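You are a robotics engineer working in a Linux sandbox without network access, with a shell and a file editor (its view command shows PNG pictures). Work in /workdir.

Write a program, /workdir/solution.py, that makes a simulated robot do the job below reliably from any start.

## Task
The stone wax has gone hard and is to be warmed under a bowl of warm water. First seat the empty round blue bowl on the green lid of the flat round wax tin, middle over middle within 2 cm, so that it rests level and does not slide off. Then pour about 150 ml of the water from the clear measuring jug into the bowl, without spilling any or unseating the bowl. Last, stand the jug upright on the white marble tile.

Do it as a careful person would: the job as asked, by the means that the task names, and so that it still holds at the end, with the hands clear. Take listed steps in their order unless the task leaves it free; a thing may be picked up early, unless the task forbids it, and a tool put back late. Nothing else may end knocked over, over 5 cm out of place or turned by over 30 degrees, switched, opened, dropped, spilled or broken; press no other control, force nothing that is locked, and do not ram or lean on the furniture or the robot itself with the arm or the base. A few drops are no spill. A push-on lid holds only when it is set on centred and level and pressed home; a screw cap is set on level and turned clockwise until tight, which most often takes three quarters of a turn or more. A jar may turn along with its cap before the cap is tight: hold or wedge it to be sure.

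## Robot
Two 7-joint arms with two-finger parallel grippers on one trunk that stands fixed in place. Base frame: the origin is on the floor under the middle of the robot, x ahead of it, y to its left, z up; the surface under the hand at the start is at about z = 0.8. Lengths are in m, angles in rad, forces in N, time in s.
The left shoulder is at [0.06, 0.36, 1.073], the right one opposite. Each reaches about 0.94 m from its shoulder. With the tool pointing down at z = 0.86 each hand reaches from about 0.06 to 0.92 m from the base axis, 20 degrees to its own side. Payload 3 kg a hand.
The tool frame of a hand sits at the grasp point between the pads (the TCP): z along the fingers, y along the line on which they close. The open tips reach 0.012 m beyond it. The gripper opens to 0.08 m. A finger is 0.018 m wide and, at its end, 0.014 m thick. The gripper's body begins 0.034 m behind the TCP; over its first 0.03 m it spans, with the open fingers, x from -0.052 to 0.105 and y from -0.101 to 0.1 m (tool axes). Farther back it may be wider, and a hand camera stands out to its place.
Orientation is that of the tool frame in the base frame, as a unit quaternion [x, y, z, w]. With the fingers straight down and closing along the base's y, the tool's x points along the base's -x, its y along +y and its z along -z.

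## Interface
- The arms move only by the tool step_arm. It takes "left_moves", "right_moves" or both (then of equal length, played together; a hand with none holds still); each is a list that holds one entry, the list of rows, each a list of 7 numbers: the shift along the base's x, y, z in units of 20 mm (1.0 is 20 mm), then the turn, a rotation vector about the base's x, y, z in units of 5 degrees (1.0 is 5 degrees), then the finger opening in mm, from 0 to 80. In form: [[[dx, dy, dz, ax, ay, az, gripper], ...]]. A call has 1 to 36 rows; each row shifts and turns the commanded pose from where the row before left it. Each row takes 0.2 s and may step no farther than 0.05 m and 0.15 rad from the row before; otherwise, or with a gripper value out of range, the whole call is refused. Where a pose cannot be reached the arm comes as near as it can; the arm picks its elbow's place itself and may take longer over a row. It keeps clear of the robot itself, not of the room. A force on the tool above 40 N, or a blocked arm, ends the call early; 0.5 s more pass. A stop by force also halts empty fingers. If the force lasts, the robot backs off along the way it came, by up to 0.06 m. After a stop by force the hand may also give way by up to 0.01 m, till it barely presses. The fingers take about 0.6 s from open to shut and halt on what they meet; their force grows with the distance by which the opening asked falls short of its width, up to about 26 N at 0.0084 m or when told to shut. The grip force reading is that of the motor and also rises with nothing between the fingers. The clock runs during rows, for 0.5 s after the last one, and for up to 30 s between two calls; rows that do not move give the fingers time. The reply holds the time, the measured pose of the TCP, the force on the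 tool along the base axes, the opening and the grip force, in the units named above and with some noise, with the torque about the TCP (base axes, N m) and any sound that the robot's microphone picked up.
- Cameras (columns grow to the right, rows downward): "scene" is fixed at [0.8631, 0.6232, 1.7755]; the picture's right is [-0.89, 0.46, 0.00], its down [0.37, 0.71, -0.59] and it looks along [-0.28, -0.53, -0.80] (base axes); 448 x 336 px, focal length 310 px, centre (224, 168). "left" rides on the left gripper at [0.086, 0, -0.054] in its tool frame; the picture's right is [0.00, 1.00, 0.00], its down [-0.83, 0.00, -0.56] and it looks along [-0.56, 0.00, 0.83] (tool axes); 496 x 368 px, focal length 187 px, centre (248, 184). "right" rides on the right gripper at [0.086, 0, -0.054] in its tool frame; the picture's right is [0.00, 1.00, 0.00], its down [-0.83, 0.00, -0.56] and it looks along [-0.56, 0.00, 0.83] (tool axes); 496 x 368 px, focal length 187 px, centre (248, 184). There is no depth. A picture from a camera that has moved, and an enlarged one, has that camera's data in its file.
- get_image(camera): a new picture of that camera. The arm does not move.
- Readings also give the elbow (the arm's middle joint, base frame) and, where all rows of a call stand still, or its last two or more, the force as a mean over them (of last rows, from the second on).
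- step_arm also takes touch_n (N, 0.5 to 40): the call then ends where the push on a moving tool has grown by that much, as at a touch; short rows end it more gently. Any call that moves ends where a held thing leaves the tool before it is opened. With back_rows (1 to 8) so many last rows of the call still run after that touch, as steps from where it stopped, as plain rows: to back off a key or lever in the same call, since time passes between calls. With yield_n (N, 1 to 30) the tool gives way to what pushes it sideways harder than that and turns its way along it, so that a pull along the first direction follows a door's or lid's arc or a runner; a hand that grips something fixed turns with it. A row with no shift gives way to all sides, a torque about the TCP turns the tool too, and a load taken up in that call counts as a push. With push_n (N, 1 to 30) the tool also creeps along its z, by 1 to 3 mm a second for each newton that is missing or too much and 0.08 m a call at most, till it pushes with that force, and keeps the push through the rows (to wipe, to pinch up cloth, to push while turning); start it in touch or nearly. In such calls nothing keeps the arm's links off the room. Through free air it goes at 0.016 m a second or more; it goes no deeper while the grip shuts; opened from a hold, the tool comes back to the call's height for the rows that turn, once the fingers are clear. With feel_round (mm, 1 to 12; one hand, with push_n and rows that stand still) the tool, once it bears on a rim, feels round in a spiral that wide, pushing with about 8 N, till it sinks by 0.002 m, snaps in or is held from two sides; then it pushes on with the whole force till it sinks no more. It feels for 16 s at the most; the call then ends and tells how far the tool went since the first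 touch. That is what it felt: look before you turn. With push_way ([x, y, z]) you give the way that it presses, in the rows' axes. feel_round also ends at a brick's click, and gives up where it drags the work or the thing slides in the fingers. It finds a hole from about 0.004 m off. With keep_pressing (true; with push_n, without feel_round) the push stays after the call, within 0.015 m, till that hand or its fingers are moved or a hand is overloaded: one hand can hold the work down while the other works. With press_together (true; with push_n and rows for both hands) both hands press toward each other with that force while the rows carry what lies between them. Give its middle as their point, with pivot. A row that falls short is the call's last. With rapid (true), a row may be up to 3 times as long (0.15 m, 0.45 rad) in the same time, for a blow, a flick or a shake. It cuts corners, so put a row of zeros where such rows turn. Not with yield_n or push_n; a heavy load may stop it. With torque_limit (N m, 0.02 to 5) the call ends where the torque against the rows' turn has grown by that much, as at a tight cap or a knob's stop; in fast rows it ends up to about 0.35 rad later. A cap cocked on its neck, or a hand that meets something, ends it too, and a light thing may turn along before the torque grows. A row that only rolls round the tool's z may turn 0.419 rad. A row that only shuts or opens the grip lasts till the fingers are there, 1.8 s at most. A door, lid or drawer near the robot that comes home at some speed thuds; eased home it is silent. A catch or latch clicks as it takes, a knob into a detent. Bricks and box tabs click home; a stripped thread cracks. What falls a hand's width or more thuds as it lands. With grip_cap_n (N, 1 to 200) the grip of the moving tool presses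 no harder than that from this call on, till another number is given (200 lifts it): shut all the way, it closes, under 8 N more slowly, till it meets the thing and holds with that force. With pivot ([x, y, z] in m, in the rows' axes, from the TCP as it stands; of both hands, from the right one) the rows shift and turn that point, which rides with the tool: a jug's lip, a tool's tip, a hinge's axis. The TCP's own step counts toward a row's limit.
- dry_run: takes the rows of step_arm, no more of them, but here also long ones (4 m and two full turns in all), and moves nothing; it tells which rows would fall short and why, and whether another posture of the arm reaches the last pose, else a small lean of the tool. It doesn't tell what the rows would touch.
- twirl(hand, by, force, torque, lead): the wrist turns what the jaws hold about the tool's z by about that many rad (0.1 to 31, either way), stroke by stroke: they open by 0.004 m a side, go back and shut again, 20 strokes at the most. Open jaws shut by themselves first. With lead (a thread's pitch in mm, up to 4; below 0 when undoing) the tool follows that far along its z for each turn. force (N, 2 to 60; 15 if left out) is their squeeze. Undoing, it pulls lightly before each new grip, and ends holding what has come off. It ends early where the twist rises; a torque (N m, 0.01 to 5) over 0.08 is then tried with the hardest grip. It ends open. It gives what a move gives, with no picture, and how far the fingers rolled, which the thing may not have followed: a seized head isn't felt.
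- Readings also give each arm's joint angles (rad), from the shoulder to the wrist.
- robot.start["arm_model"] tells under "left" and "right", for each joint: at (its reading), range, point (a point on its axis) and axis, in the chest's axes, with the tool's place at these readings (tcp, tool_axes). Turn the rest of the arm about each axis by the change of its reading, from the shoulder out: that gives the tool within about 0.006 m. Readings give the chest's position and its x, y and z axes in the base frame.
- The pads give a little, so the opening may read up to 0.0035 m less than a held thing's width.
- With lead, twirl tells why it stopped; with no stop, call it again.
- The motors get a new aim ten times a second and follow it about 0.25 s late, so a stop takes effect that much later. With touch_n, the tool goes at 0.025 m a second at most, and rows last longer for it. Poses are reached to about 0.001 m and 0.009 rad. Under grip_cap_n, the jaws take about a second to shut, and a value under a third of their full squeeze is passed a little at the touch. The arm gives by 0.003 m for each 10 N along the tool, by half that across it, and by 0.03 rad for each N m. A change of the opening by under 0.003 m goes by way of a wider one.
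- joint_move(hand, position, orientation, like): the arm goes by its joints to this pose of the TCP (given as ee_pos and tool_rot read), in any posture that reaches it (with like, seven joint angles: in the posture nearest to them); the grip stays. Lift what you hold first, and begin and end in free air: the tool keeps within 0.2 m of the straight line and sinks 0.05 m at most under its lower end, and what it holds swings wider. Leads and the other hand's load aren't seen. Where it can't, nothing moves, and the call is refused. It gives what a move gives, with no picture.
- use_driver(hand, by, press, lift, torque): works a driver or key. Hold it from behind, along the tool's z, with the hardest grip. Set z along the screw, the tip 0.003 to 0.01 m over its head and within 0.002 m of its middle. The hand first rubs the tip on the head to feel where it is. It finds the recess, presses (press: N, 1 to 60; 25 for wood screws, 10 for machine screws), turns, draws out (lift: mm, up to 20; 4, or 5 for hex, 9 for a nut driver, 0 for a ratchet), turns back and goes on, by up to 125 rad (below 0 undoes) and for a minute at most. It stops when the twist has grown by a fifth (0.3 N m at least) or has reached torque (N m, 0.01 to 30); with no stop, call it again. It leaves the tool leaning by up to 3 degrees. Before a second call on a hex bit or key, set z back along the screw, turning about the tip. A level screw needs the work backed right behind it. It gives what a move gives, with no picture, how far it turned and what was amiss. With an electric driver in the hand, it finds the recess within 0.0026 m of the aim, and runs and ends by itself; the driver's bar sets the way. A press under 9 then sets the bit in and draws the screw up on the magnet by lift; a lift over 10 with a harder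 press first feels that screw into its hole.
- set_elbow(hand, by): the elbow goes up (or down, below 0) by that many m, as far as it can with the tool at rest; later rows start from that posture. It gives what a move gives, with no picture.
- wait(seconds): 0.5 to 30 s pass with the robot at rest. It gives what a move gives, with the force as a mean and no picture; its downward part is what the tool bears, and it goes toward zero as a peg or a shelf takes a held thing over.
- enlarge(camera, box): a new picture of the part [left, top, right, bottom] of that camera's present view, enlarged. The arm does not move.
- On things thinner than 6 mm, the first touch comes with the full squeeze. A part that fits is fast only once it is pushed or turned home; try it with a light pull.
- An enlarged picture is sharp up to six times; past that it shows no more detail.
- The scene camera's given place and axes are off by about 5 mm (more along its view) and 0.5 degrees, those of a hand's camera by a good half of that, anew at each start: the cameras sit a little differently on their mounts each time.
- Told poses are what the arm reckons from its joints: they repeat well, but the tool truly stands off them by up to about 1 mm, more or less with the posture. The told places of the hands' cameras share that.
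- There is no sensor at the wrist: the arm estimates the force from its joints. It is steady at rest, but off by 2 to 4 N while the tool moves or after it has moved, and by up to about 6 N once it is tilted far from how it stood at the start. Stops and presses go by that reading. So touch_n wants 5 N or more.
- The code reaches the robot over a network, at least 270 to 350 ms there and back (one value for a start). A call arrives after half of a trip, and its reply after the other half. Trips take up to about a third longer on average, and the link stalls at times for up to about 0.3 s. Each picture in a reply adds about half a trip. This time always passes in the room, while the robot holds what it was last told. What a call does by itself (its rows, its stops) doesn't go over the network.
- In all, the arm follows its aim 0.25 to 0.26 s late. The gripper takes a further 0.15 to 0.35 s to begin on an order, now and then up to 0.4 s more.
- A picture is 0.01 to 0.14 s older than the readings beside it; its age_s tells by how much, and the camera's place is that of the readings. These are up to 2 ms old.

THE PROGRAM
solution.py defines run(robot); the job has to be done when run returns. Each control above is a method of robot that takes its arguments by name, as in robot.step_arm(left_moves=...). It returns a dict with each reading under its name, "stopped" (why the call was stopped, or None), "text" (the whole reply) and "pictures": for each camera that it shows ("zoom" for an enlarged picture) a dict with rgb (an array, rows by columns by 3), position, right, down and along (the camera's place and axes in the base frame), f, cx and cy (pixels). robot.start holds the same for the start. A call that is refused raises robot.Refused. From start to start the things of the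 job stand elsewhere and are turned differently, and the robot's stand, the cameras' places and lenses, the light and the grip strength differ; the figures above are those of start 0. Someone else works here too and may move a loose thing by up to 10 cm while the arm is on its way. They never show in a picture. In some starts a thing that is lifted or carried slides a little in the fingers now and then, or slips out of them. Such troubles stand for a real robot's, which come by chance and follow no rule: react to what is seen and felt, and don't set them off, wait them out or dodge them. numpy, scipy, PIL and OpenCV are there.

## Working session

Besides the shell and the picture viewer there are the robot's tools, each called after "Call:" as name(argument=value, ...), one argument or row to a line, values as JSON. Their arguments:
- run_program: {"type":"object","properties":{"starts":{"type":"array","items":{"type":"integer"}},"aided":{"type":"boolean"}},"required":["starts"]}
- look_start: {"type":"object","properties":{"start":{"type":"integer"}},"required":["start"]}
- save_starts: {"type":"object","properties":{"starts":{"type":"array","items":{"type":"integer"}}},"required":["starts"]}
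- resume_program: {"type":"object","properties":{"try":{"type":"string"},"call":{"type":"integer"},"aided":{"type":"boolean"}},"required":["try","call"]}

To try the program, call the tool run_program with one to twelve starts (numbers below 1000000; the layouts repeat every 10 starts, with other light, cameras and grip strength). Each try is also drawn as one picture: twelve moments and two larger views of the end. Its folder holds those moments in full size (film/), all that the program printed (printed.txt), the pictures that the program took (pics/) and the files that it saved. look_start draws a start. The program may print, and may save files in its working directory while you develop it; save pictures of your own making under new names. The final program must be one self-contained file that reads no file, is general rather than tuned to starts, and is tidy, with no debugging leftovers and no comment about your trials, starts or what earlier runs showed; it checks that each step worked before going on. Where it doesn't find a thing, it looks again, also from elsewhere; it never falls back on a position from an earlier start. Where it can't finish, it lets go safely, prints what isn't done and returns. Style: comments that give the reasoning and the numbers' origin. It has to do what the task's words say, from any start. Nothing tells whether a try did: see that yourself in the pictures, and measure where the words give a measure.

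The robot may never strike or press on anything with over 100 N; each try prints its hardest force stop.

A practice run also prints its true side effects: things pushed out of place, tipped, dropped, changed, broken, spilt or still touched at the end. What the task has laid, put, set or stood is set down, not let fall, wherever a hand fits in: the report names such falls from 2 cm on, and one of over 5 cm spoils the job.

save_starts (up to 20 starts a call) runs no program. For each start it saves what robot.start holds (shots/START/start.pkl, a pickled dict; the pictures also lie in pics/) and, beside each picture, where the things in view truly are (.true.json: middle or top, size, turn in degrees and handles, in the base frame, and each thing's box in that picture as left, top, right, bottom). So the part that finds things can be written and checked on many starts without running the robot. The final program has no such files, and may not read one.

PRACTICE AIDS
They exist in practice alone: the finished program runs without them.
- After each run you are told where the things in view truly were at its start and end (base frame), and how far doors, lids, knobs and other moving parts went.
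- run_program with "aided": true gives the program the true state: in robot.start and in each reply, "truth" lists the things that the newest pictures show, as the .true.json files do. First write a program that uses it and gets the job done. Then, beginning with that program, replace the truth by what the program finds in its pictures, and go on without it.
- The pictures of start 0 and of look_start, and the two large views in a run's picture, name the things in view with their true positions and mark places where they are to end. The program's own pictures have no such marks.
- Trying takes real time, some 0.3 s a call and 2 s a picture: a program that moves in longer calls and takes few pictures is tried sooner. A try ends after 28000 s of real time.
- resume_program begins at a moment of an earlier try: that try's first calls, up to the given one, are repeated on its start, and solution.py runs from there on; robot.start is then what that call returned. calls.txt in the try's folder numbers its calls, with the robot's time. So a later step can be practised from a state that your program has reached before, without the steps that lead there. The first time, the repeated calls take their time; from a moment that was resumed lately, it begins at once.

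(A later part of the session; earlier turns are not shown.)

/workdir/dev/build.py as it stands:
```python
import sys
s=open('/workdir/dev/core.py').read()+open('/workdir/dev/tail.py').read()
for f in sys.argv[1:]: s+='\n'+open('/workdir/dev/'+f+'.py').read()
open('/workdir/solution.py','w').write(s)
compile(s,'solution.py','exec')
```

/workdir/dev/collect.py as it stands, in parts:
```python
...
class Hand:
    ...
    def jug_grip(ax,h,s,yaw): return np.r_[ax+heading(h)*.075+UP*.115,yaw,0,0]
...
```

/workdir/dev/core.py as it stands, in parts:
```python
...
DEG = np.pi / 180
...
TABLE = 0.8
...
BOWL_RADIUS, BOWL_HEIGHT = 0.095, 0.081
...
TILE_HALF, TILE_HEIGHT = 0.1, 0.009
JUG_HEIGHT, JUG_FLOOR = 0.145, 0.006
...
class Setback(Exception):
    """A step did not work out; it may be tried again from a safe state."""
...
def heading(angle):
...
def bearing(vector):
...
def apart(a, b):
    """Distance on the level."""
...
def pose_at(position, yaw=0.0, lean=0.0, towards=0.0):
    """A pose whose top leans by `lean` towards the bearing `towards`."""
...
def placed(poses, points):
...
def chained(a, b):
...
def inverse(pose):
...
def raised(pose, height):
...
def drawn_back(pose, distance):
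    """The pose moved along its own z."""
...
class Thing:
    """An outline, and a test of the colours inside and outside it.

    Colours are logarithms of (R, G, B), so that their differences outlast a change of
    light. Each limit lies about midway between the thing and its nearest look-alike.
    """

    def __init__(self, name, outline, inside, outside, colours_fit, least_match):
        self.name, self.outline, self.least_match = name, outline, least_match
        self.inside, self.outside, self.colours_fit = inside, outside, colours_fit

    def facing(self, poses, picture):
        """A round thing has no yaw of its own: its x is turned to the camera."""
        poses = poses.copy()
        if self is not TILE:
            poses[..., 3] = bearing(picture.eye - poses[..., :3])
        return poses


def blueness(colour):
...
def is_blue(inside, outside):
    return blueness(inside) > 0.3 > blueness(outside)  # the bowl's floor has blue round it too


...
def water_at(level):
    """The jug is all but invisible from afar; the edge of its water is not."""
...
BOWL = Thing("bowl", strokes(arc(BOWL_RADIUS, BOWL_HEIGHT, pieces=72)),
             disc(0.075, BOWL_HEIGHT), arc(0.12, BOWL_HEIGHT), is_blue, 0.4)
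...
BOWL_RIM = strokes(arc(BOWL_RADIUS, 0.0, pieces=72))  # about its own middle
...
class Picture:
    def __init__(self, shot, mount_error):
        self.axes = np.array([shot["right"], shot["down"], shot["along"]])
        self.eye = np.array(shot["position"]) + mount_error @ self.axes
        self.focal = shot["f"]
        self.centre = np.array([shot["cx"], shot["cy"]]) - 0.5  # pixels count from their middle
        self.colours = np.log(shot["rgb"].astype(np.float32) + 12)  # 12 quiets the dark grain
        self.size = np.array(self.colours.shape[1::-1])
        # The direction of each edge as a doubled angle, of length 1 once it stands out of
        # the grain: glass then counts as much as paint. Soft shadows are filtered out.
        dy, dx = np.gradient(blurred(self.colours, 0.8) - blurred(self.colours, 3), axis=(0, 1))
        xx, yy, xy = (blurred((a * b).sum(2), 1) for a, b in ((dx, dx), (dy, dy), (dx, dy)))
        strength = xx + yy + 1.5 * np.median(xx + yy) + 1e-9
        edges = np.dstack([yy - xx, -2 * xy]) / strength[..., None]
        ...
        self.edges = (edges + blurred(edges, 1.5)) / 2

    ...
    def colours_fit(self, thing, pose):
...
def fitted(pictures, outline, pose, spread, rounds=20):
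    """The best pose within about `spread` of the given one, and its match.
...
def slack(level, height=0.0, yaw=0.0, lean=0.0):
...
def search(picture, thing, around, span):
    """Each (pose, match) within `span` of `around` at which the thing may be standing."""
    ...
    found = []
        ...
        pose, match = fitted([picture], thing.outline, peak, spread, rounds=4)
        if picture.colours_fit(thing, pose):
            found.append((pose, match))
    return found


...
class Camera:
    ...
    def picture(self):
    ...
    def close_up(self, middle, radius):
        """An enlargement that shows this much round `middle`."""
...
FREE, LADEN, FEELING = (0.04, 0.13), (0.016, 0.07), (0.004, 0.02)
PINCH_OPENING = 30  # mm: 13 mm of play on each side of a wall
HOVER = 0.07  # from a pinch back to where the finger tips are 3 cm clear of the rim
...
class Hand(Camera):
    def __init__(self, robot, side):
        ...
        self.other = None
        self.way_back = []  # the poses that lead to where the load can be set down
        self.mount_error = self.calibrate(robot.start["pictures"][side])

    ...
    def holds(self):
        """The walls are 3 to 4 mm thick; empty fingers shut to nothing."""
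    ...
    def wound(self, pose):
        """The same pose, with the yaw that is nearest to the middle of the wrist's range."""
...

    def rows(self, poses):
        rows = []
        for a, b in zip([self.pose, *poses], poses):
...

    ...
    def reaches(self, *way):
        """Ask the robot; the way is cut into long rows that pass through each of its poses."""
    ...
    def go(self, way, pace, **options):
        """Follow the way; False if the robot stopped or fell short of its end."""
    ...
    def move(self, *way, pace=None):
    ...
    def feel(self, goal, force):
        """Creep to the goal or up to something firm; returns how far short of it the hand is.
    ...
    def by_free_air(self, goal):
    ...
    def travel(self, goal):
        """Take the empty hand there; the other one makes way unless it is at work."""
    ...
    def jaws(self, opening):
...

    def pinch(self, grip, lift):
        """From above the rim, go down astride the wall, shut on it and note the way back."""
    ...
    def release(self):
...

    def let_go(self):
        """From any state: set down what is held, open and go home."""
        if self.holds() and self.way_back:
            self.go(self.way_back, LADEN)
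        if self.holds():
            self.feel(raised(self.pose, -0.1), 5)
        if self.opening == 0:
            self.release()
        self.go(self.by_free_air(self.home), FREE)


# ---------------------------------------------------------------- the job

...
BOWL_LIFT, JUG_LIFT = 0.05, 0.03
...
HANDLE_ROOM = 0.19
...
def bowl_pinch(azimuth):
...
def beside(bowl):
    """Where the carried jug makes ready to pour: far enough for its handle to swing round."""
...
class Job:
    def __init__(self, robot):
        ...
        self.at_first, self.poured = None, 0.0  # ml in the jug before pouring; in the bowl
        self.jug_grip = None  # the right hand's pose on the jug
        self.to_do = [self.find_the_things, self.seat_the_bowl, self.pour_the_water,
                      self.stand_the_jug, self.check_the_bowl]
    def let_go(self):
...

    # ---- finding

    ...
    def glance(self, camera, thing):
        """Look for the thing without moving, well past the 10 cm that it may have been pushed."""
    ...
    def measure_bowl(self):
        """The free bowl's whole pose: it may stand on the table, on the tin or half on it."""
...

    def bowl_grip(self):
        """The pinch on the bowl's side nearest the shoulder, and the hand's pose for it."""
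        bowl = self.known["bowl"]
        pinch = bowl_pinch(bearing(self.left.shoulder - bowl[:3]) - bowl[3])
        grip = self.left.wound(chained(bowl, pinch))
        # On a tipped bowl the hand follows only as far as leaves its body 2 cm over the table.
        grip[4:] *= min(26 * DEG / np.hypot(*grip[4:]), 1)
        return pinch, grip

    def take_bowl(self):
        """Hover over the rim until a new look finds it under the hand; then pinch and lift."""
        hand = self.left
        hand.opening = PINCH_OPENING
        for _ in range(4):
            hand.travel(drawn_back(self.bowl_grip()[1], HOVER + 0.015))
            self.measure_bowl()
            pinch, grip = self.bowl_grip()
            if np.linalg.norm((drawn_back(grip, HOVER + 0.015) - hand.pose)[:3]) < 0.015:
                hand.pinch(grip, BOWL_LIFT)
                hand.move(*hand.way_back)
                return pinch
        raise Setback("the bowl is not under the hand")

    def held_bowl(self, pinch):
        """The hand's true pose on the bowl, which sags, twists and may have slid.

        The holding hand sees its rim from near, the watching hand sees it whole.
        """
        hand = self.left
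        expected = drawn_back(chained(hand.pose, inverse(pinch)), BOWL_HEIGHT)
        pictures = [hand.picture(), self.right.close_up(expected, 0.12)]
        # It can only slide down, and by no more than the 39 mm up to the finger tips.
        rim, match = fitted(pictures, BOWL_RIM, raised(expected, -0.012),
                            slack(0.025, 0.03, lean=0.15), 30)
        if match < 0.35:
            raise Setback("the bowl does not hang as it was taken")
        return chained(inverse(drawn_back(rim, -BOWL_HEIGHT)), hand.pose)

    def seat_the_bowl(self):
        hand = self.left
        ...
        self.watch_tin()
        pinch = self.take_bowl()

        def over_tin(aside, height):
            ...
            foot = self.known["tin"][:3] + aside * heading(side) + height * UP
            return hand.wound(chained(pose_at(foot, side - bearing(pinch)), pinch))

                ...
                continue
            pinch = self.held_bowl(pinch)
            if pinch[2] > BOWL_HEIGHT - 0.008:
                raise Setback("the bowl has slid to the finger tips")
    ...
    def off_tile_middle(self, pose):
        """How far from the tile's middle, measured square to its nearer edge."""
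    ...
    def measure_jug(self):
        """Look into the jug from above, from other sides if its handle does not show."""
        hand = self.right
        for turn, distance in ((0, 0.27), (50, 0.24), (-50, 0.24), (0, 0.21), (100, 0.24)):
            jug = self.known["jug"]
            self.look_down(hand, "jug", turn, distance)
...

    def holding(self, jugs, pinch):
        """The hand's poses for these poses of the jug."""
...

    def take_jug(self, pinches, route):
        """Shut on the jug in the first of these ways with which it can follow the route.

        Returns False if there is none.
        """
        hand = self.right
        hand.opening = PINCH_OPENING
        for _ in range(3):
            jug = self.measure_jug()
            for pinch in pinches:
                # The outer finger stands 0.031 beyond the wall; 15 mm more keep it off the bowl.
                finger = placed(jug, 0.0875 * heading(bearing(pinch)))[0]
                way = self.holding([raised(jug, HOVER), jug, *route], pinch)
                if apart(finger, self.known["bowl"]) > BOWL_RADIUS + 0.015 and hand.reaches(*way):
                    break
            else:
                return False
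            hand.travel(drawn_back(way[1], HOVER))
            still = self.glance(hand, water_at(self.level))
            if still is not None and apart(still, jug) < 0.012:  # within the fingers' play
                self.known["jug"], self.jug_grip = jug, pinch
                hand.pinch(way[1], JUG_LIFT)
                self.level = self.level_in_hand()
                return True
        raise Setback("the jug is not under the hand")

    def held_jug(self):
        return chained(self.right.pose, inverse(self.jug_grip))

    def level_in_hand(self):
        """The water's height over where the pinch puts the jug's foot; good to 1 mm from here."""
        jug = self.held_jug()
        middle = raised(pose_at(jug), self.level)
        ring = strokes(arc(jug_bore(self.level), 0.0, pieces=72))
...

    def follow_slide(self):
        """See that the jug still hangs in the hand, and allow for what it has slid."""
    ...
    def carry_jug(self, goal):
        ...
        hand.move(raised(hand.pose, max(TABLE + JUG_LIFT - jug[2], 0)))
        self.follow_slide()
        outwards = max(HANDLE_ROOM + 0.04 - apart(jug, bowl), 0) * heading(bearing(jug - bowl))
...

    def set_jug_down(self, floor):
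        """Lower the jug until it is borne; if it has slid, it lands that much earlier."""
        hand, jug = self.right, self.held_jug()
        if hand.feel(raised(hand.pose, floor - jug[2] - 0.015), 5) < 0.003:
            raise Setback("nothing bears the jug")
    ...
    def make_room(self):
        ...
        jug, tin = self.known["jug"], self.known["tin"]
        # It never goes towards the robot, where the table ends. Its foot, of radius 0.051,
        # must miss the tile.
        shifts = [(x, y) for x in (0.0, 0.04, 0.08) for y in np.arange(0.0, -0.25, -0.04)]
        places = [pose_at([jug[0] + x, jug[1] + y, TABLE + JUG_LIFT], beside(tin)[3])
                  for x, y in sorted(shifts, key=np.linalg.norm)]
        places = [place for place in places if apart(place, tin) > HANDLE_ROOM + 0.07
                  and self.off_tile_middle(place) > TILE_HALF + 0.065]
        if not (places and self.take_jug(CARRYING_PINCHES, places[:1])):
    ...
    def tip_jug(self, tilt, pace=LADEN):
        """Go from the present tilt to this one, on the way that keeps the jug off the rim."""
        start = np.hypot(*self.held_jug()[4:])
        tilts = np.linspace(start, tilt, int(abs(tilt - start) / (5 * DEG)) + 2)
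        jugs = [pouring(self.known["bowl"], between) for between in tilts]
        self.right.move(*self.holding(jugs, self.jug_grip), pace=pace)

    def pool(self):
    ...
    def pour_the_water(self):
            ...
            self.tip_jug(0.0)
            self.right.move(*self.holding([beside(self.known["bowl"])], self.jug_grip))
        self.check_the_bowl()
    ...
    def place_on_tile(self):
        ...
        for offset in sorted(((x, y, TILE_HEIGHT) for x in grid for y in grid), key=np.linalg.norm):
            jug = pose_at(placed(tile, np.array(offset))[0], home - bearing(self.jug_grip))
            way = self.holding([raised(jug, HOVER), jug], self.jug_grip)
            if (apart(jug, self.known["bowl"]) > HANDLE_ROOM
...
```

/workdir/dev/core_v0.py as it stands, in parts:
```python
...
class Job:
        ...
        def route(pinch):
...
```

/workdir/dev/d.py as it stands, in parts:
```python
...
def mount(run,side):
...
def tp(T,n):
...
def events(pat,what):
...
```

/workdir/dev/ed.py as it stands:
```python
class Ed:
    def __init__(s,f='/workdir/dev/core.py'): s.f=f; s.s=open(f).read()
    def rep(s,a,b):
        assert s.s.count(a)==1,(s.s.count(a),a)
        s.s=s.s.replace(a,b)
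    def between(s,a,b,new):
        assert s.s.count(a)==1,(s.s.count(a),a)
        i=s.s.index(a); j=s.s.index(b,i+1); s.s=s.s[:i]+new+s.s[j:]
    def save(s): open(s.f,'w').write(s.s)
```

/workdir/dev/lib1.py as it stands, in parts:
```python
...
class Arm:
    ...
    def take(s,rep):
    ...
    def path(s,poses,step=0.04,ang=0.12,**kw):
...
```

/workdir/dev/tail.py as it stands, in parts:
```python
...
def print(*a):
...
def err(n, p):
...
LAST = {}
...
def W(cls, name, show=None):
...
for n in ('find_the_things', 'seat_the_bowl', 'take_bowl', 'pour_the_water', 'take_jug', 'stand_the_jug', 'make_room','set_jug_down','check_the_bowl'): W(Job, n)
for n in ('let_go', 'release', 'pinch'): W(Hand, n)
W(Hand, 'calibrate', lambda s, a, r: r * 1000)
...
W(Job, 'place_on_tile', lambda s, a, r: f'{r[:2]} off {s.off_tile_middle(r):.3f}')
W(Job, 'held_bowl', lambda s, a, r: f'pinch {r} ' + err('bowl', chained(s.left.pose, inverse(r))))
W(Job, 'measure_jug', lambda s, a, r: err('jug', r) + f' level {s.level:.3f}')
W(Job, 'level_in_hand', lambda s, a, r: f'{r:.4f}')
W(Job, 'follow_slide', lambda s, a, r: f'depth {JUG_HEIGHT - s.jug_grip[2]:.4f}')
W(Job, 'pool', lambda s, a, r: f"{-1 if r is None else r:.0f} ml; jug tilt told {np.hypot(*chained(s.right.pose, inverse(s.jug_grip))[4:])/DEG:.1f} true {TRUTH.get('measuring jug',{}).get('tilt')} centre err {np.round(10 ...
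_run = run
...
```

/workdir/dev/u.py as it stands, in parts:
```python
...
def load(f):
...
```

```bash
cd /workdir; cp dev/core.py dev/core_031.py; python3 - <<'EOF'
import sys; sys.path.insert(0,'dev')
from ed import Ed
e=Ed()
# ---- colours
e.rep('''    Colours are logarithms of (R, G, B), so that their differences outlast a change of
    light. Each limit lies about midway between the thing and its nearest look-alike.
''','''    Colours are logarithms of (R, G, B) over the picture's bright level, so that they outlast
    a change of light. Each limit lies about midway between the thing and its nearest
    look-alike. The test's outcome, from 0 to 1, scales the outline's match.
''')
e.rep('''    return blueness(inside) > 0.3 > blueness(outside)  # the bowl's floor has blue round it too
''','''    """The bowl's floor has blue round it too. Blue crates are darker, as is a bowl in shadow."""
    return (blueness(inside) > 0.3 > blueness(outside)) * (1.0 if inside[2] > -0.35 else 0.7)
''')
e.rep('''        self.size = np.array(self.colours.shape[1::-1])
''','''        self.colours -= np.percentile(self.colours[..., 2], 90)
        self.size = np.array(self.colours.shape[1::-1])
''')
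e.rep('''        if picture.colours_fit(thing, pose):
            found.append((pose, match))
''','''        found.append((pose, match * picture.colours_fit(thing, pose)))
''')
# ---- the hand knows its load
e.rep('''        self.way_back = []  # the poses that lead to where the load can be set down
''','''        self.pinch = None  # its pose on the load
        self.way_back = []  # the poses that lead to where the load can be set down
''')
e.rep('''    def rows(self, poses):
''','''    def load(self):
        return chained(self.pose, inverse(self.pinch))

    def holding(self, *loads):
        """The hand's poses for these poses of its load."""
        return [self.wound(chained(load, self.pinch)) for load in loads]

    def rows(self, poses):
''')
e.rep('def pinch(self, grip, lift):','def take(self, grip, lift):')
e.between('''    def let_go(self):
        """From any state''','# ---------------------------------------------------------------- the job','''    def put_back(self):
        """From any state, bring what is still held down on a flat place."""
        if self.holds() and self.way_back:
            self.go(self.way_back, LADEN)
        if self.holds():
            self.feel(raised(self.pose, -0.1), 5)


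''')
e.rep('''        self.jug_grip = None  # the right hand's pose on the jug
''','')
e.between('''    def let_go(self):
        for hand in sorted''','    # ---- finding','''    def let_go(self):
        """Both hands end empty, open and at home; what they had is looked for where they left it."""
        loads = {self.left: "bowl", self.right: "jug"}
        for hand in sorted(loads, key=Hand.holds):  # an empty one makes way first
            if hand.opening == 0:
                hand.put_back()
                self.known[loads[hand]] = pose_at([*hand.load()[:2], TABLE])
                hand.release()
            hand.opening = 80
            hand.go(hand.by_free_air(hand.home), FREE)

''')
e.between('    def bowl_grip(self):','    def seat_the_bowl','''    def bowl_grip(self):
        """Choose the pinch on the bowl's side nearest the shoulder; returns the hand's pose."""
        hand, bowl = self.left, self.known["bowl"]
        hand.pinch = bowl_pinch(bearing(hand.shoulder - bowl[:3]) - bowl[3])
        grip, = hand.holding(bowl)
        # On a tipped bowl the hand follows only as far as leaves its body 2 cm over the table.
        grip[4:] *= min(26 * DEG / np.hypot(*grip[4:]), 1)
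        return grip

    def take_bowl(self):
        """Hover over the rim until a new look finds it under the hand; then pinch and lift."""
        hand = self.left
        hand.opening = PINCH_OPENING
        for _ in range(4):
            hand.travel(drawn_back(self.bowl_grip(), HOVER + 0.015))
            self.measure_bowl()
            grip = self.bowl_grip()
            if np.linalg.norm((drawn_back(grip, HOVER + 0.015) - hand.pose)[:3]) < 0.015:
                hand.take(grip, BOWL_LIFT)
                hand.move(*hand.way_back)
                return
        raise Setback("the bowl is not under the hand")

    def follow_bowl(self):
        """Measure the hand's true pose on the bowl, which sags, twists and may have slid.

        The holding hand sees its rim from near, the watching hand sees it whole.
        """
        hand = self.left
        expected = drawn_back(hand.load(), BOWL_HEIGHT)
        pictures = [hand.picture(), self.right.close_up(expected, 0.12)]
        # It can only slide down, and by no more than the 39 mm up to the finger tips.
        rim, match = fitted(pictures, BOWL_RIM, raised(expected, -0.012),
                            slack(0.025, 0.03, lean=0.15), 30)
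        if match < 0.35:
            raise Setback("the bowl does not hang as it was taken")
        hand.pinch = chained(inverse(drawn_back(rim, -BOWL_HEIGHT)), hand.pose)

''')
e.rep('        pinch = self.take_bowl()\n','        self.take_bowl()\n')
e.rep('return hand.wound(chained(pose_at(foot, side - bearing(pinch)), pinch))','return hand.holding(pose_at(foot, side - bearing(hand.pinch)))[0]')
e.s=e.s.replace('pinch = self.held_bowl(pinch)','self.follow_bowl()')
e.rep('if pinch[2] > BOWL_HEIGHT - 0.008:','if hand.pinch[2] > BOWL_HEIGHT - 0.008:')
e.between('    def holding(self, jugs, pinch):','    def level_in_hand','''    def take_jug(self, pinches, route):
        """Shut on the jug in the first of these ways with which it can follow the route.

        Returns False if there is none.
        """
        hand = self.right
        hand.opening = PINCH_OPENING
        for _ in range(3):
            jug = self.measure_jug()
            for pinch in pinches:
                hand.pinch = pinch
                # The outer finger stands 0.031 beyond the wall; 15 mm more keep it off the bowl.
                finger = placed(jug, 0.0875 * heading(bearing(pinch)))[0]
                way = hand.holding(raised(jug, HOVER), jug, *route)
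                if apart(finger, self.known["bowl"]) > BOWL_RADIUS + 0.015 and hand.reaches(*way):
                    break
            else:
                return False
            hand.travel(drawn_back(way[1], HOVER))
            still = self.glance(hand, water_at(self.level))
            if still is not None and apart(still, jug) < 0.012:  # within the fingers' play
                hand.take(way[1], JUG_LIFT)
                self.level = self.level_in_hand()
                return True
        raise Setback("the jug is not under the hand")

''')
e.between('    def follow_slide(self):','    def set_jug_down','''    def follow_jug(self):
        """See that the jug still hangs in the hand, and allow for what it has slid."""
        hand = self.right
        hand.pinch = drawn_back(hand.pinch, self.level - self.level_in_hand())
        if hand.pinch[2] > JUG_HEIGHT - 0.018:  # 12 mm; as much again, and the pads are off
            raise Setback("the jug has slid too far in the fingers")

    def touches_tile(self, jug):
        """Whether its foot, of radius 0.051, is over the tile or within 1 cm of it."""
        return self.off_tile_middle(jug) < TILE_HALF + 0.061

    def wide_of_bowl(self, jug):
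        bowl = self.known["bowl"]
        outwards = max(HANDLE_ROOM + 0.03 - apart(jug, bowl), 0) * heading(bearing(jug - bowl))
        return jug + np.r_[outwards, 0, 0, 0]

    def move_jug(self, *jugs):
        """Take it through these poses, and note the way back to the last one clear of the tile."""
        hand = self.right
        poses = hand.holding(*jugs)
        hand.move(*poses)
        hand.way_back = poses[::-1] + hand.way_back if self.touches_tile(jugs[-1]) else []

    def carry_jug(self, goal):
        """Lift the jug, turn it about its own axis and take it there, wide of the bowl.

        A jug that slips lands between the fingers and is dragged on unfelt. Lest it shove the
        tile, it is checked after the lift and again just before it gets to the tile.
        """
        hand = self.right
        hand.move(raised(hand.pose, max(TABLE + JUG_LIFT - hand.load()[2], 0)))
        self.follow_jug()
        start = self.wide_of_bowl(hand.load())
        turned = np.r_[start[:2], goal[2:]]
        turned[3] = start[3] + (hand.holding(turned)[0] - hand.pose)[3]  # as the wrist can turn
        self.move_jug(*np.linspace(start, turned, 20))
        way = [self.wide_of_bowl(np.r_[position, goal[3:]])
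               for position in np.linspace(turned[:3], goal[:3], 60)]
        edge = np.argmax([self.touches_tile(jug) for jug in way])
        if edge:
            self.move_jug(*way[:edge])
            self.follow_jug()
        self.move_jug(*way[edge:], goal)

''')
e.rep('        hand, jug = self.right, self.held_jug()\n        if hand.feel','        hand, jug = self.right, self.right.load()\n        if hand.feel')
e.rep('        jug = self.held_jug()\n        middle','        jug = self.right.load()\n        middle')
e.rep('''        # It never goes towards the robot, where the table ends. Its foot, of radius 0.051,
        # must miss the tile.
''','''        # It never goes towards the robot, where the table ends.
''')
e.rep('''        places = [place for place in places if apart(place, tin) > HANDLE_ROOM + 0.07
                  and self.off_tile_middle(place) > TILE_HALF + 0.065]''','''        places = [place for place in places
                  if apart(place, tin) > HANDLE_ROOM + 0.07 and not self.touches_tile(place)]''')
e.rep('self.follow_slide()','self.follow_jug()')
e.rep('''        start = np.hypot(*self.held_jug()[4:])
''','''        hand = self.right
        start = np.hypot(*hand.load()[4:])
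''')
e.rep('self.right.move(*self.holding(jugs, self.jug_grip), pace=pace)','hand.move(*hand.holding(*jugs), pace=pace)')
e.rep('self.right.move(*self.holding([beside(self.known["bowl"])], self.jug_grip))','self.right.move(*self.right.holding(beside(self.known["bowl"])))')
e.rep('home - bearing(self.jug_grip))','home - bearing(hand.pinch))')
e.rep('way = self.holding([raised(jug, HOVER), jug], self.jug_grip)','way = hand.holding(raised(jug, HOVER), jug)')
e.save()
t=Ed('/workdir/dev/tail.py')
t.rep("for n in ('let_go', 'release', 'pinch'): W(Hand, n)","for n in ('put_back', 'release', 'take'): W(Hand, n)")
t.rep("W(Job, 'held_bowl', lambda s, a, r: f'pinch {r} ' + err('bowl', chained(s.left.pose, inverse(r))))","W(Job, 'follow_bowl', lambda s, a, r: f'pinch {s.left.pinch} ' + err('bowl', s.left.load()))")
t.rep("W(Job, 'follow_slide', lambda s, a, r: f'depth {JUG_HEIGHT - s.jug_grip[2]:.4f}')","W(Job, 'follow_jug', lambda s, a, r: f'depth {JUG_HEIGHT - s.right.pinch[2]:.4f}')")
t.s=t.s.replace('chained(s.right.pose, inverse(s.jug_grip))','s.right.load()')
t.save()
EOF
grep -n "jug_grip\|held_jug\|held_bowl\|self.holding\|\.pinch(" dev/core.py dev/tail.py dev/{near,offc,drop,dump,total,reach,nopour}.py; awk 'length>100' dev/core.py; sed -i 's/held_bowl/follow_bowl/' dev/sum.py
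cd dev; cat > t12.py <<'EOF'
from d import *
import multiprocessing as mp
def one(a):
    run,n,f,T=a
    p=Picture(load(f),mount(run,0)); t=tp(T,'bowl')
    C=search(p,BOWL,np.r_[t[:2],.8],.14)+search(p,BOWL,np.array([1.0,.5,.8]),.14)
    return [max([m for q,m in C if apart(q,t)<.05],default=0),max([m for q,m in C if apart(q,t)>.21],default=0),T['water bowl']['tilt'],int(run.split('/')[-1][:3]),int(run.split('start')[-1]),n]
jobs=[]
for pat in ('02[2-8]','03'):
  for run,n,P,l in events(pat,'(glance left bowl|survey bowl)'):
    f,k,T=P[n]
    if 'water bowl' in T and k=='left': jobs.append((run,n,f,T))
with mp.Pool(2) as pool: R=np.array(pool.map(one,jobs),float)
np.set_printoptions(precision=2,suppress=True,linewidth=200)
print(len(R),np.percentile(R[:,0],[5,10,25,50]));print(R[(R[:,0]<.45)&(R[:,2]<5)]); print(R[np.argsort(R[:,1])[-8:]])
EOF
python3 t12.py
```

```text
dev/offc.py:13:_hb = Job.held_bowl
dev/offc.py:14:def held_bowl(self, p):
dev/offc.py:18:Job.held_bowl = held_bowl
dev/dump.py:3:    jug = chained(hand.pose, inverse(self.jug_grip))
dev/dump.py:6:    hand.move(*self.holding([pouring(b, t * DEG) for t in (0, 20, 45)], self.jug_grip))
dev/dump.py:8:    hand.go(self.holding([chained(pose_at(lip, 140 * DEG, t * DEG, 140 * DEG), pose_at(-JUG_LIP)) for t in (70, 85, 108)], self.jug_grip), FREE)
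dev/total.py:4:    job.water_in_hand(placed(inverse(job.jug_grip), job.level * UP)[0], slack(0.012, 0.01))
        """Both hands end empty, open and at home; what they had is looked for where they left it."""
388 [0.28 0.42 0.64 0.81]
[[ 0.28  0.    0.   24.   20.   10.  ]
 [ 0.    0.26  0.   24.   25.   31.  ]
 [ 0.    0.31  0.   31.   43.   21.  ]
 [ 0.31  0.32  0.   31.   43.   31.  ]
 [ 0.    0.31  0.   31.   43.   38.  ]
 [ 0.    0.31  0.   31.   43.   48.  ]
 [ 0.    0.33  0.   31.   43.   58.  ]
 [ 0.    0.32  0.   31.   43.   68.  ]
 [ 0.    0.31  0.   31.   43.   78.  ]]
[[ 0.94  0.34  0.   25.   46.   27.  ]
 [ 0.94  0.34  0.   28.   56.    4.  ]
 [ 0.3   0.34 19.   24.   28.   31.  ]
 [ 0.61  0.34  0.   31.   43.   63.  ]
 [ 0.94  0.36  0.   28.   56.    5.  ]
 [ 0.86  0.36  0.   30.   43.   40.  ]
 [ 0.91  0.37  0.   30.   43.   21.  ]
 [ 0.6   0.37  0.   31.   43.   53.  ]]
```

```bash
cd /workdir; python3 - <<'EOF'
import sys; sys.path.insert(0,'dev')
from ed import Ed
e=Ed()
e.rep('(1.0 if inside[2] > -0.35 else 0.7)','(1.0 if inside[2] > -0.35 else 0.6)')
e.rep('"""Both hands end empty, open and at home; what they had is looked for where they left it."""','"""Both hands end empty, open and at home; a load is noted where it was left or lost."""')
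e.rep('''        hand.way_back = poses[::-1] + hand.way_back if self.touches_tile(jugs[-1]) else []
''','''        hand.way_back = poses[::-1] + hand.way_back if self.touches_tile(jugs[-1]) else poses[-1:]
''')
e.save()
EOF
awk 'length>100' dev/core.py; cat dev/offc.py dev/near.py
cat > dev/drop.py <<'EOF'
# let the jug slip in the fingers once on each of its two carries, at a chance moment, and go on unaware
_move = Hand.move
_cj = Job.carry_jug
def carry_jug(self, goal):
    step = self.to_do[0].__name__
    if step not in LAST:
        LAST[step] = 1
        k = int(self.robot.start['pictures']['scene']['rgb'].sum()) + len(step)
        LAST['slip'] = [(0, .9), (1, .5), (2, .3), (2, .8), (3, .5)][k % 5]; LAST['n'] = 0
    try: _cj(self, goal)
    finally: LAST['slip'] = None
def move(self, *way, pace=None):
    if LAST.get('slip'):
        n, part = LAST['slip']; LAST['n'] += 1
        if LAST['n'] - 1 == n:
            print('SLIP', n, part)
            k = int(len(way) * part)
            _move(self, *(way[:k] or way))
            self.jaws(9); self.jaws(0); print('after drop holds', self.holds())
            if not self.holds(): raise Setback('induced drop')
            way = way[k:]
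    _move(self, *way, pace=pace)
Hand.move = move
Job.carry_jug = carry_jug
EOF
python3 dev/build.py nopour drop
```

```text
# release the bowl off the tin's middle once
_mt = Job.measure_tin; _ts = Job.tin_stays; _rel = Hand.release
ST = {'on': True}
def measure_tin(self):
    r = _mt(self)
    if ST['on']:
        ST['true'] = r.copy(); ST['job'] = self
        k = int(self.robot.start['pictures']['scene']['rgb'].sum()) % 7
        d, a = [(.03, 20), (.06, 110), (.075, 160), (.065, 290), (.08, 110), (.055, 40), (.075, 200)][k]
        print('OFFSET', d, a)
        ST['off'] = np.r_[d * heading(a * DEG), 0, 0, 0]
    return r
_hb = Job.held_bowl
def held_bowl(self, p):
    r = _hb(self, p)
    if ST['on'] and r[2] < BOWL_HEIGHT - .008: self.known['tin'] = ST['true'] + ST['off']; ST['armed'] = True
    return r
Job.held_bowl = held_bowl
def tin_stays(self): return True if ST['on'] else _ts(self)
def release(self):
    _rel(self)
    if ST['on'] and ST.get('landed'):
        ST['on'] = False; ST['job'].known['tin'] = ST['true']; ST['job'].known['bowl'] = np.r_[ST['true'][:2], .8, 0, 0, 0]
        raise Setback('induced')
_feel = Hand.feel
def feel(self, goal, force):
    r = _feel(self, goal, force)
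    if ST['on'] and force == 5 and ST.get('armed') and goal[2] > .87: ST['landed'] = True
    return 0.004 if ST['on'] and force == 5 else r
Job.measure_tin = measure_tin; Job.tin_stays = tin_stays; Hand.release = release; Hand.feel = feel
_init = Job.__init__
def init(self, robot):
    _init(self, robot); del self.to_do[2:4]
Job.__init__ = init
# first put the jug near the tin, turned by chance
_ftt = Job.find_the_things
def find_the_things(self):
    _ftt(self)
    if 'done' not in LAST:
        LAST['done'] = 1
        k = int(self.robot.start['pictures']['scene']['rgb'].sum())
        for j in range(8):
            yaw = (k * 37 + j * 45) % 360
            place = pose_at(self.known['tin'][:3] + .16 * heading(-100 * DEG) + JUG_LIFT * UP, yaw * DEG)
            if self.take_jug(CARRYING_PINCHES, [place]): break
        print('NEAR yaw', yaw)
        self.carry_jug(place); self.set_jug_down(TABLE); self.let_go(); self.known = {}
        _ftt(self)
Job.find_the_things = find_the_things
```

Call:
run_program(
  starts=[0,14,29,37,43,58,19,21,32,45,56],
  aided=true,
)

```text
start 0: the program ran to its end; ended at 195 s after 117 calls; force stops 0; side effects: none; picture: runs/032_start0/film.png
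truly, at the start (base frame, m): water bowl middle [0.681, 0.431, 0.84], turned 85.0 degrees; wax tin lid middle [0.653, 0.05, 0.825], turned -90.0 degrees; measuring jug middle [0.617, -0.45, 0.872], turned -19.0 degrees; marble floor tile middle [0.821, -0.174, 0.804], turned 153.0 degrees
truly, at the end (base frame, m): water bowl middle [0.654, 0.05, 0.872], turned 10.0 degrees; wax tin lid middle [0.653, 0.05, 0.825], turned -90.0 degrees; measuring jug middle [0.811, -0.182, 0.881], turned -133.0 degrees; marble floor tile middle [0.821, -0.174, 0.804], turned 153.0 degrees
truly, parts that move: left bench drawer slides from 0 (shut) to 360 (open) mm: 0 at the start, 0 to 0 on the way, 0 at the end; right bench drawer slides from 0 (shut) to 360 (open) mm: 0 at the start, 0 to 0 on the way, 0 at the end
Could not pour the water: the jug has slid too far in the fingers.
Done: the bowl is on the tin with about 150 ml, the jug on the tile.

start 14: the program ran to its end; ended at 207 s after 137 calls; force stops 0; side effects: none; picture: runs/032_start14/film.png
truly, at the start (base frame, m): water bowl middle [0.841, 0.284, 0.84], turned 16.0 degrees; wax tin lid middle [0.706, 0.0, 0.825], turned -90.0 degrees; measuring jug middle [0.651, -0.296, 0.872], turned 6.0 degrees; marble floor tile middle [0.899, -0.223, 0.804], turned -170.0 degrees; stone wax tin middle [0.706, 0.0, 0.814], turned -90.0 degrees
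truly, at the end (base frame, m): water bowl middle [0.704, 0.0, 0.872], turned -49.0 degrees; measuring jug middle [0.891, -0.23, 0.881], turned -138.0 degrees; marble floor tile middle [0.914, -0.22, 0.804], turned -171.0 degrees
truly, parts that move: left bench drawer slides from 0 (shut) to 360 (open) mm: 0 at the start, 0 to 0 on the way, 0 at the end; right bench drawer slides from 0 (shut) to 360 (open) mm: 0 at the start, 0 to 0 on the way, 0 at the end
Could not pour the water: the jug is not in the hand as it should be.
Done: the bowl is on the tin with about 150 ml, the jug on the tile.

start 29: the program ran to its end; ended at 195 s after 115 calls; force stops 0; side effects: none; picture: runs/032_start29/film.png
truly, at the start (base frame, m): water bowl middle [0.79, 0.457, 0.84], turned 165.0 degrees; wax tin lid middle [0.695, 0.0, 0.825], turned -90.0 degrees; measuring jug middle [0.611, -0.17, 0.872], turned 95.0 degrees; marble floor tile middle [0.887, -0.172, 0.804], turned 152.0 degrees; stone wax tin middle [0.695, 0.0, 0.814], turned -90.0 degrees
truly, at the end (base frame, m): water bowl middle [0.695, -0.001, 0.872], turned 85.0 degrees; measuring jug middle [0.886, -0.184, 0.881], turned -135.0 degrees; marble floor tile middle [0.887, -0.172, 0.804], turned 152.0 degrees
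truly, parts that move: left bench drawer slides from 0 (shut) to 360 (open) mm: 0 at the start, 0 to 0 on the way, 0 at the end
Could not pour the water: the jug has slid too far in the fingers.
Done: the bowl is on the tin with about 150 ml, the jug on the tile.

start 37: the program ran to its end; ended at 246 s after 160 calls; force stops 0; side effects: none; picture: runs/032_start37/film.png
truly, at the start (base frame, m): water bowl middle [0.721, 0.274, 0.84], turned 120.0 degrees; wax tin lid middle [0.655, 0.05, 0.825], turned -90.0 degrees; measuring jug middle [0.642, -0.346, 0.872], turned 19.0 degrees; marble floor tile middle [0.902, -0.287, 0.804], turned 139.0 degrees
truly, at the end (base frame, m): water bowl middle [0.654, 0.049, 0.872], turned 55.0 degrees; wax tin lid middle [0.655, 0.05, 0.825], turned -90.0 degrees; measuring jug middle [0.89, -0.294, 0.881], turned -144.0 degrees; marble floor tile middle [0.902, -0.287, 0.804], turned 139.0 degrees
truly, parts that move: left bench drawer slides from 0 (shut) to 360 (open) mm: 0 at the start, 0 to 0 on the way, 0 at the end; right bench drawer slides from 0 (shut) to 360 (open) mm: 0 at the start, 0 to 0 on the way, 0 at the end
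Could not pour the water: the jug is not in the hand as it should be.
Could not stand the jug: the jug is not in the hand as it should be.
Done: the bowl is on the tin with about 150 ml, the jug on the tile.

start 43: the program ran to its end; ended at 411 s after 248 calls; force stops 0; side effects: tile was pushed out of place; picture: runs/032_start43/film.png
truly, at the start (base frame, m): water bowl middle [0.828, 0.35, 0.84], turned -124.0 degrees; wax tin lid middle [0.7, -0.048, 0.825], turned -90.0 degrees; measuring jug middle [0.565, -0.452, 0.872], turned -28.0 degrees; marble floor tile middle [0.928, -0.322, 0.804], turned 163.0 degrees; stone wax tin middle [0.7, -0.048, 0.814], turned -90.0 degrees
truly, at the end (base frame, m): water bowl middle [0.698, -0.049, 0.872], turned 166.0 degrees; measuring jug middle [0.75, -0.281, 0.872], turned -131.0 degrees; marble floor tile middle [1.034, -0.353, 0.804], turned 160.0 degrees
truly, parts that move: left bench drawer slides from 0 (shut) to 360 (open) mm: 0 at the start, 0 to 0 on the way, 0 at the end; right bench drawer slides from 0 (shut) to 360 (open) mm: 0 at the start, 0 to 0 on the way, 0 at the end
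Could not pour the water: the jug has slid too far in the fingers.
Could not stand the jug: the jug has slid too far in the fingers.
Could not stand the jug: the jug has slid too far in the fingers.
Could not stand the jug: the tile is out of reach.
Could not stand the jug: the tile is out of reach.
Could not stand the jug: the tile is out of reach.
Could not stand the jug: the tile is out of reach.
Could not stand the jug: the tile is out of reach.
Not done: stand the jug, check the bowl.

start 58: the program ran to its end; ended at 239 s after 144 calls; force stops 0; side effects: none; picture: runs/032_start58/film.png
truly, at the start (base frame, m): water bowl middle [0.707, 0.17, 0.84], turned 48.0 degrees; wax tin lid middle [0.715, -0.05, 0.825], turned -90.0 degrees; measuring jug middle [0.56, -0.255, 0.872], turned 108.0 degrees; marble floor tile middle [0.804, -0.444, 0.804], turned -47.0 degrees
truly, at the end (base frame, m): water bowl middle [0.714, -0.05, 0.872], turned -7.0 degrees; measuring jug middle [0.794, -0.445, 0.881], turned -155.0 degrees; marble floor tile middle [0.804, -0.444, 0.804], turned -47.0 degrees
truly, parts that move: left bench drawer slides from 0 (shut) to 360 (open) mm: 0 at the start, 0 to 0 on the way, 0 at the end
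Could not pour the water: the jug is not in the hand as it should be.
Could not pour the water: the jug has slid too far in the fingers.
Done: the bowl is on the tin with about 150 ml, the jug on the tile.

start 19: the program ran to its end; ended at 209 s after 123 calls; force stops 0; side effects: none; picture: runs/032_start19/film.png
truly, at the start (base frame, m): water bowl middle [0.79, 0.457, 0.84], turned 165.0 degrees; wax tin lid middle [0.695, 0.0, 0.825], turned -90.0 degrees; measuring jug middle [0.611, -0.17, 0.872], turned 95.0 degrees; marble floor tile middle [0.887, -0.172, 0.804], turned 152.0 degrees; stone wax tin middle [0.695, 0.0, 0.814], turned -90.0 degrees; wipe on the roll middle [0.953, 0.041, 0.908], its own corners [[1.0, 0.02, 0.801], [1.002, 0.021, 1.012], [0.962, 0.092, 1.015], [0.966, 0.092, 0.803]], 3% lying open; started roll of wipes middle [0.97, 0.05, 0.91], turned -90.0 degrees
truly, at the end (base frame, m): water bowl middle [0.695, 0.0, 0.872], turned 84.0 degrees; wax tin lid middle [0.695, 0.0, 0.825], turned -90.0 degrees; measuring jug middle [0.877, -0.18, 0.881], turned -135.0 degrees; marble floor tile middle [0.887, -0.172, 0.804], turned 152.0 degrees
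truly, parts that move: green-collared sprayer trigger turns from 0 (shut) to 20 (open) degrees: -0 at the start, -0 to -0 on the way, -0 at the end; left bench drawer slides from 0 (shut) to 360 (open) mm: 0 at the start, 0 to 0 on the way, 0 at the end
Could not pour the water: the jug has slid too far in the fingers.
Done: the bowl is on the tin with about 150 ml, the jug on the tile.

start 21: the program ran to its end; ended at 179 s after 111 calls; force stops 1, the hardest at 40 N; side effects: none; picture: runs/032_start21/film.png
truly, at the start (base frame, m): water bowl middle [0.656, 0.454, 0.84], turned 10.0 degrees; wax tin lid middle [0.65, 0.124, 0.825], turned -90.0 degrees; measuring jug middle [0.515, -0.345, 0.872], turned -42.0 degrees; marble floor tile middle [0.825, -0.367, 0.804], turned 99.0 degrees; stone wax tin middle [0.65, 0.124, 0.814], turned -90.0 degrees
truly, at the end (base frame, m): water bowl middle [0.649, 0.125, 0.872], turned -69.0 degrees; wax tin lid middle [0.65, 0.124, 0.825], turned -90.0 degrees; measuring jug middle [0.815, -0.374, 0.881], turned -147.0 degrees; marble floor tile middle [0.825, -0.367, 0.804], turned 99.0 degrees
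truly, parts that move: left bench drawer slides from 0 (shut) to 360 (open) mm: 0 at the start, 0 to 0 on the way, 0 at the end; right bench drawer slides from 0 (shut) to 360 (open) mm: 0 at the start, 0 to 0 on the way, 0 at the end
Could not pour the water: the jug has slid too far in the fingers.
Done: the bowl is on the tin with about 150 ml, the jug on the tile.

start 32: the program ran to its end; ended at 189 s after 122 calls; force stops 0; side effects: none; picture: runs/032_start32/film.png
truly, at the start (base frame, m): water bowl middle [0.751, 0.366, 0.84], turned 124.0 degrees; wax tin lid middle [0.707, 0.0, 0.825], turned -90.0 degrees; measuring jug middle [0.616, -0.327, 0.872], turned -81.0 degrees; marble floor tile middle [0.89, -0.389, 0.804], turned -31.0 degrees; stone wax tin middle [0.707, 0.0, 0.814], turned -90.0 degrees
truly, at the end (base frame, m): water bowl middle [0.706, -0.002, 0.872], turned 53.0 degrees; measuring jug middle [0.88, -0.392, 0.881], turned -151.0 degrees; marble floor tile middle [0.89, -0.389, 0.804], turned -31.0 degrees
truly, parts that move: left bench drawer slides from 0 (shut) to 360 (open) mm: 0 at the start, 0 to 0 on the way, 0 at the end; right bench drawer slides from 0 (shut) to 360 (open) mm: 0 at the start, 0 to 0 on the way, 0 at the end
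Could not stand the jug: the jug is not in the hand as it should be.
Done: the bowl is on the tin with about 150 ml, the jug on the tile.

start 45: the program ran to its end; ended at 237 s after 150 calls; force stops 0; side effects: none; picture: runs/032_start45/film.png
truly, at the start (base frame, m): water bowl middle [0.551, 0.305, 0.84], turned 170.0 degrees; wax tin lid middle [0.65, -0.131, 0.825], turned -90.0 degrees; measuring jug middle [0.512, -0.534, 0.872], turned -152.0 degrees; marble floor tile middle [0.845, -0.502, 0.804], turned -77.0 degrees; stone wax tin middle [0.65, -0.131, 0.814], turned -90.0 degrees
truly, at the end (base frame, m): water bowl middle [0.648, -0.134, 0.872], turned 105.0 degrees; measuring jug middle [0.833, -0.497, 0.881], turned -160.0 degrees; marble floor tile middle [0.845, -0.502, 0.804], turned -77.0 degrees
truly, parts that move: left bench drawer slides from 0 (shut) to 360 (open) mm: 0 at the start, 0 to 0 on the way, 0 at the end; right bench drawer slides from 0 (shut) to 360 (open) mm: 0 at the start, 0 to 0 on the way, 0 at the end
Could not pour the water: the jug has slid too far in the fingers.
Could not stand the jug: the jug is not in the hand as it should be.
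Done: the bowl is on the tin with about 150 ml, the jug on the tile.

start 56: the program ran to its end; ended at 262 s after 175 calls; force stops 0; side effects: none; picture: runs/032_start56/film.png
truly, at the start (base frame, m): water bowl middle [0.693, 0.369, 0.84], turned 35.0 degrees; wax tin lid middle [0.732, 0.0, 0.825], turned -90.0 degrees; measuring jug middle [0.605, -0.484, 0.872], turned -71.0 degrees; marble floor tile middle [0.936, -0.199, 0.804], turned 68.0 degrees; stone wax tin middle [0.732, 0.0, 0.814], turned -90.0 degrees
truly, at the end (base frame, m): water bowl middle [0.728, -0.003, 0.872], turned -28.0 degrees; measuring jug middle [0.892, -0.202, 0.881], turned -136.0 degrees; marble floor tile middle [0.96, -0.192, 0.804], turned 71.0 degrees
truly, parts that move: left bench drawer slides from 0 (shut) to 360 (open) mm: 0 at the start, 0 to 0 on the way, 0 at the end; right bench drawer slides from 0 (shut) to 360 (open) mm: 0 at the start, 0 to 0 on the way, 0 at the end
Could not pour the water: the jug is not in the hand as it should be.
Could not stand the jug: the jug has slid too far in the fingers.
Done: the bowl is on the tin with about 150 ml, the jug on the tile.
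```

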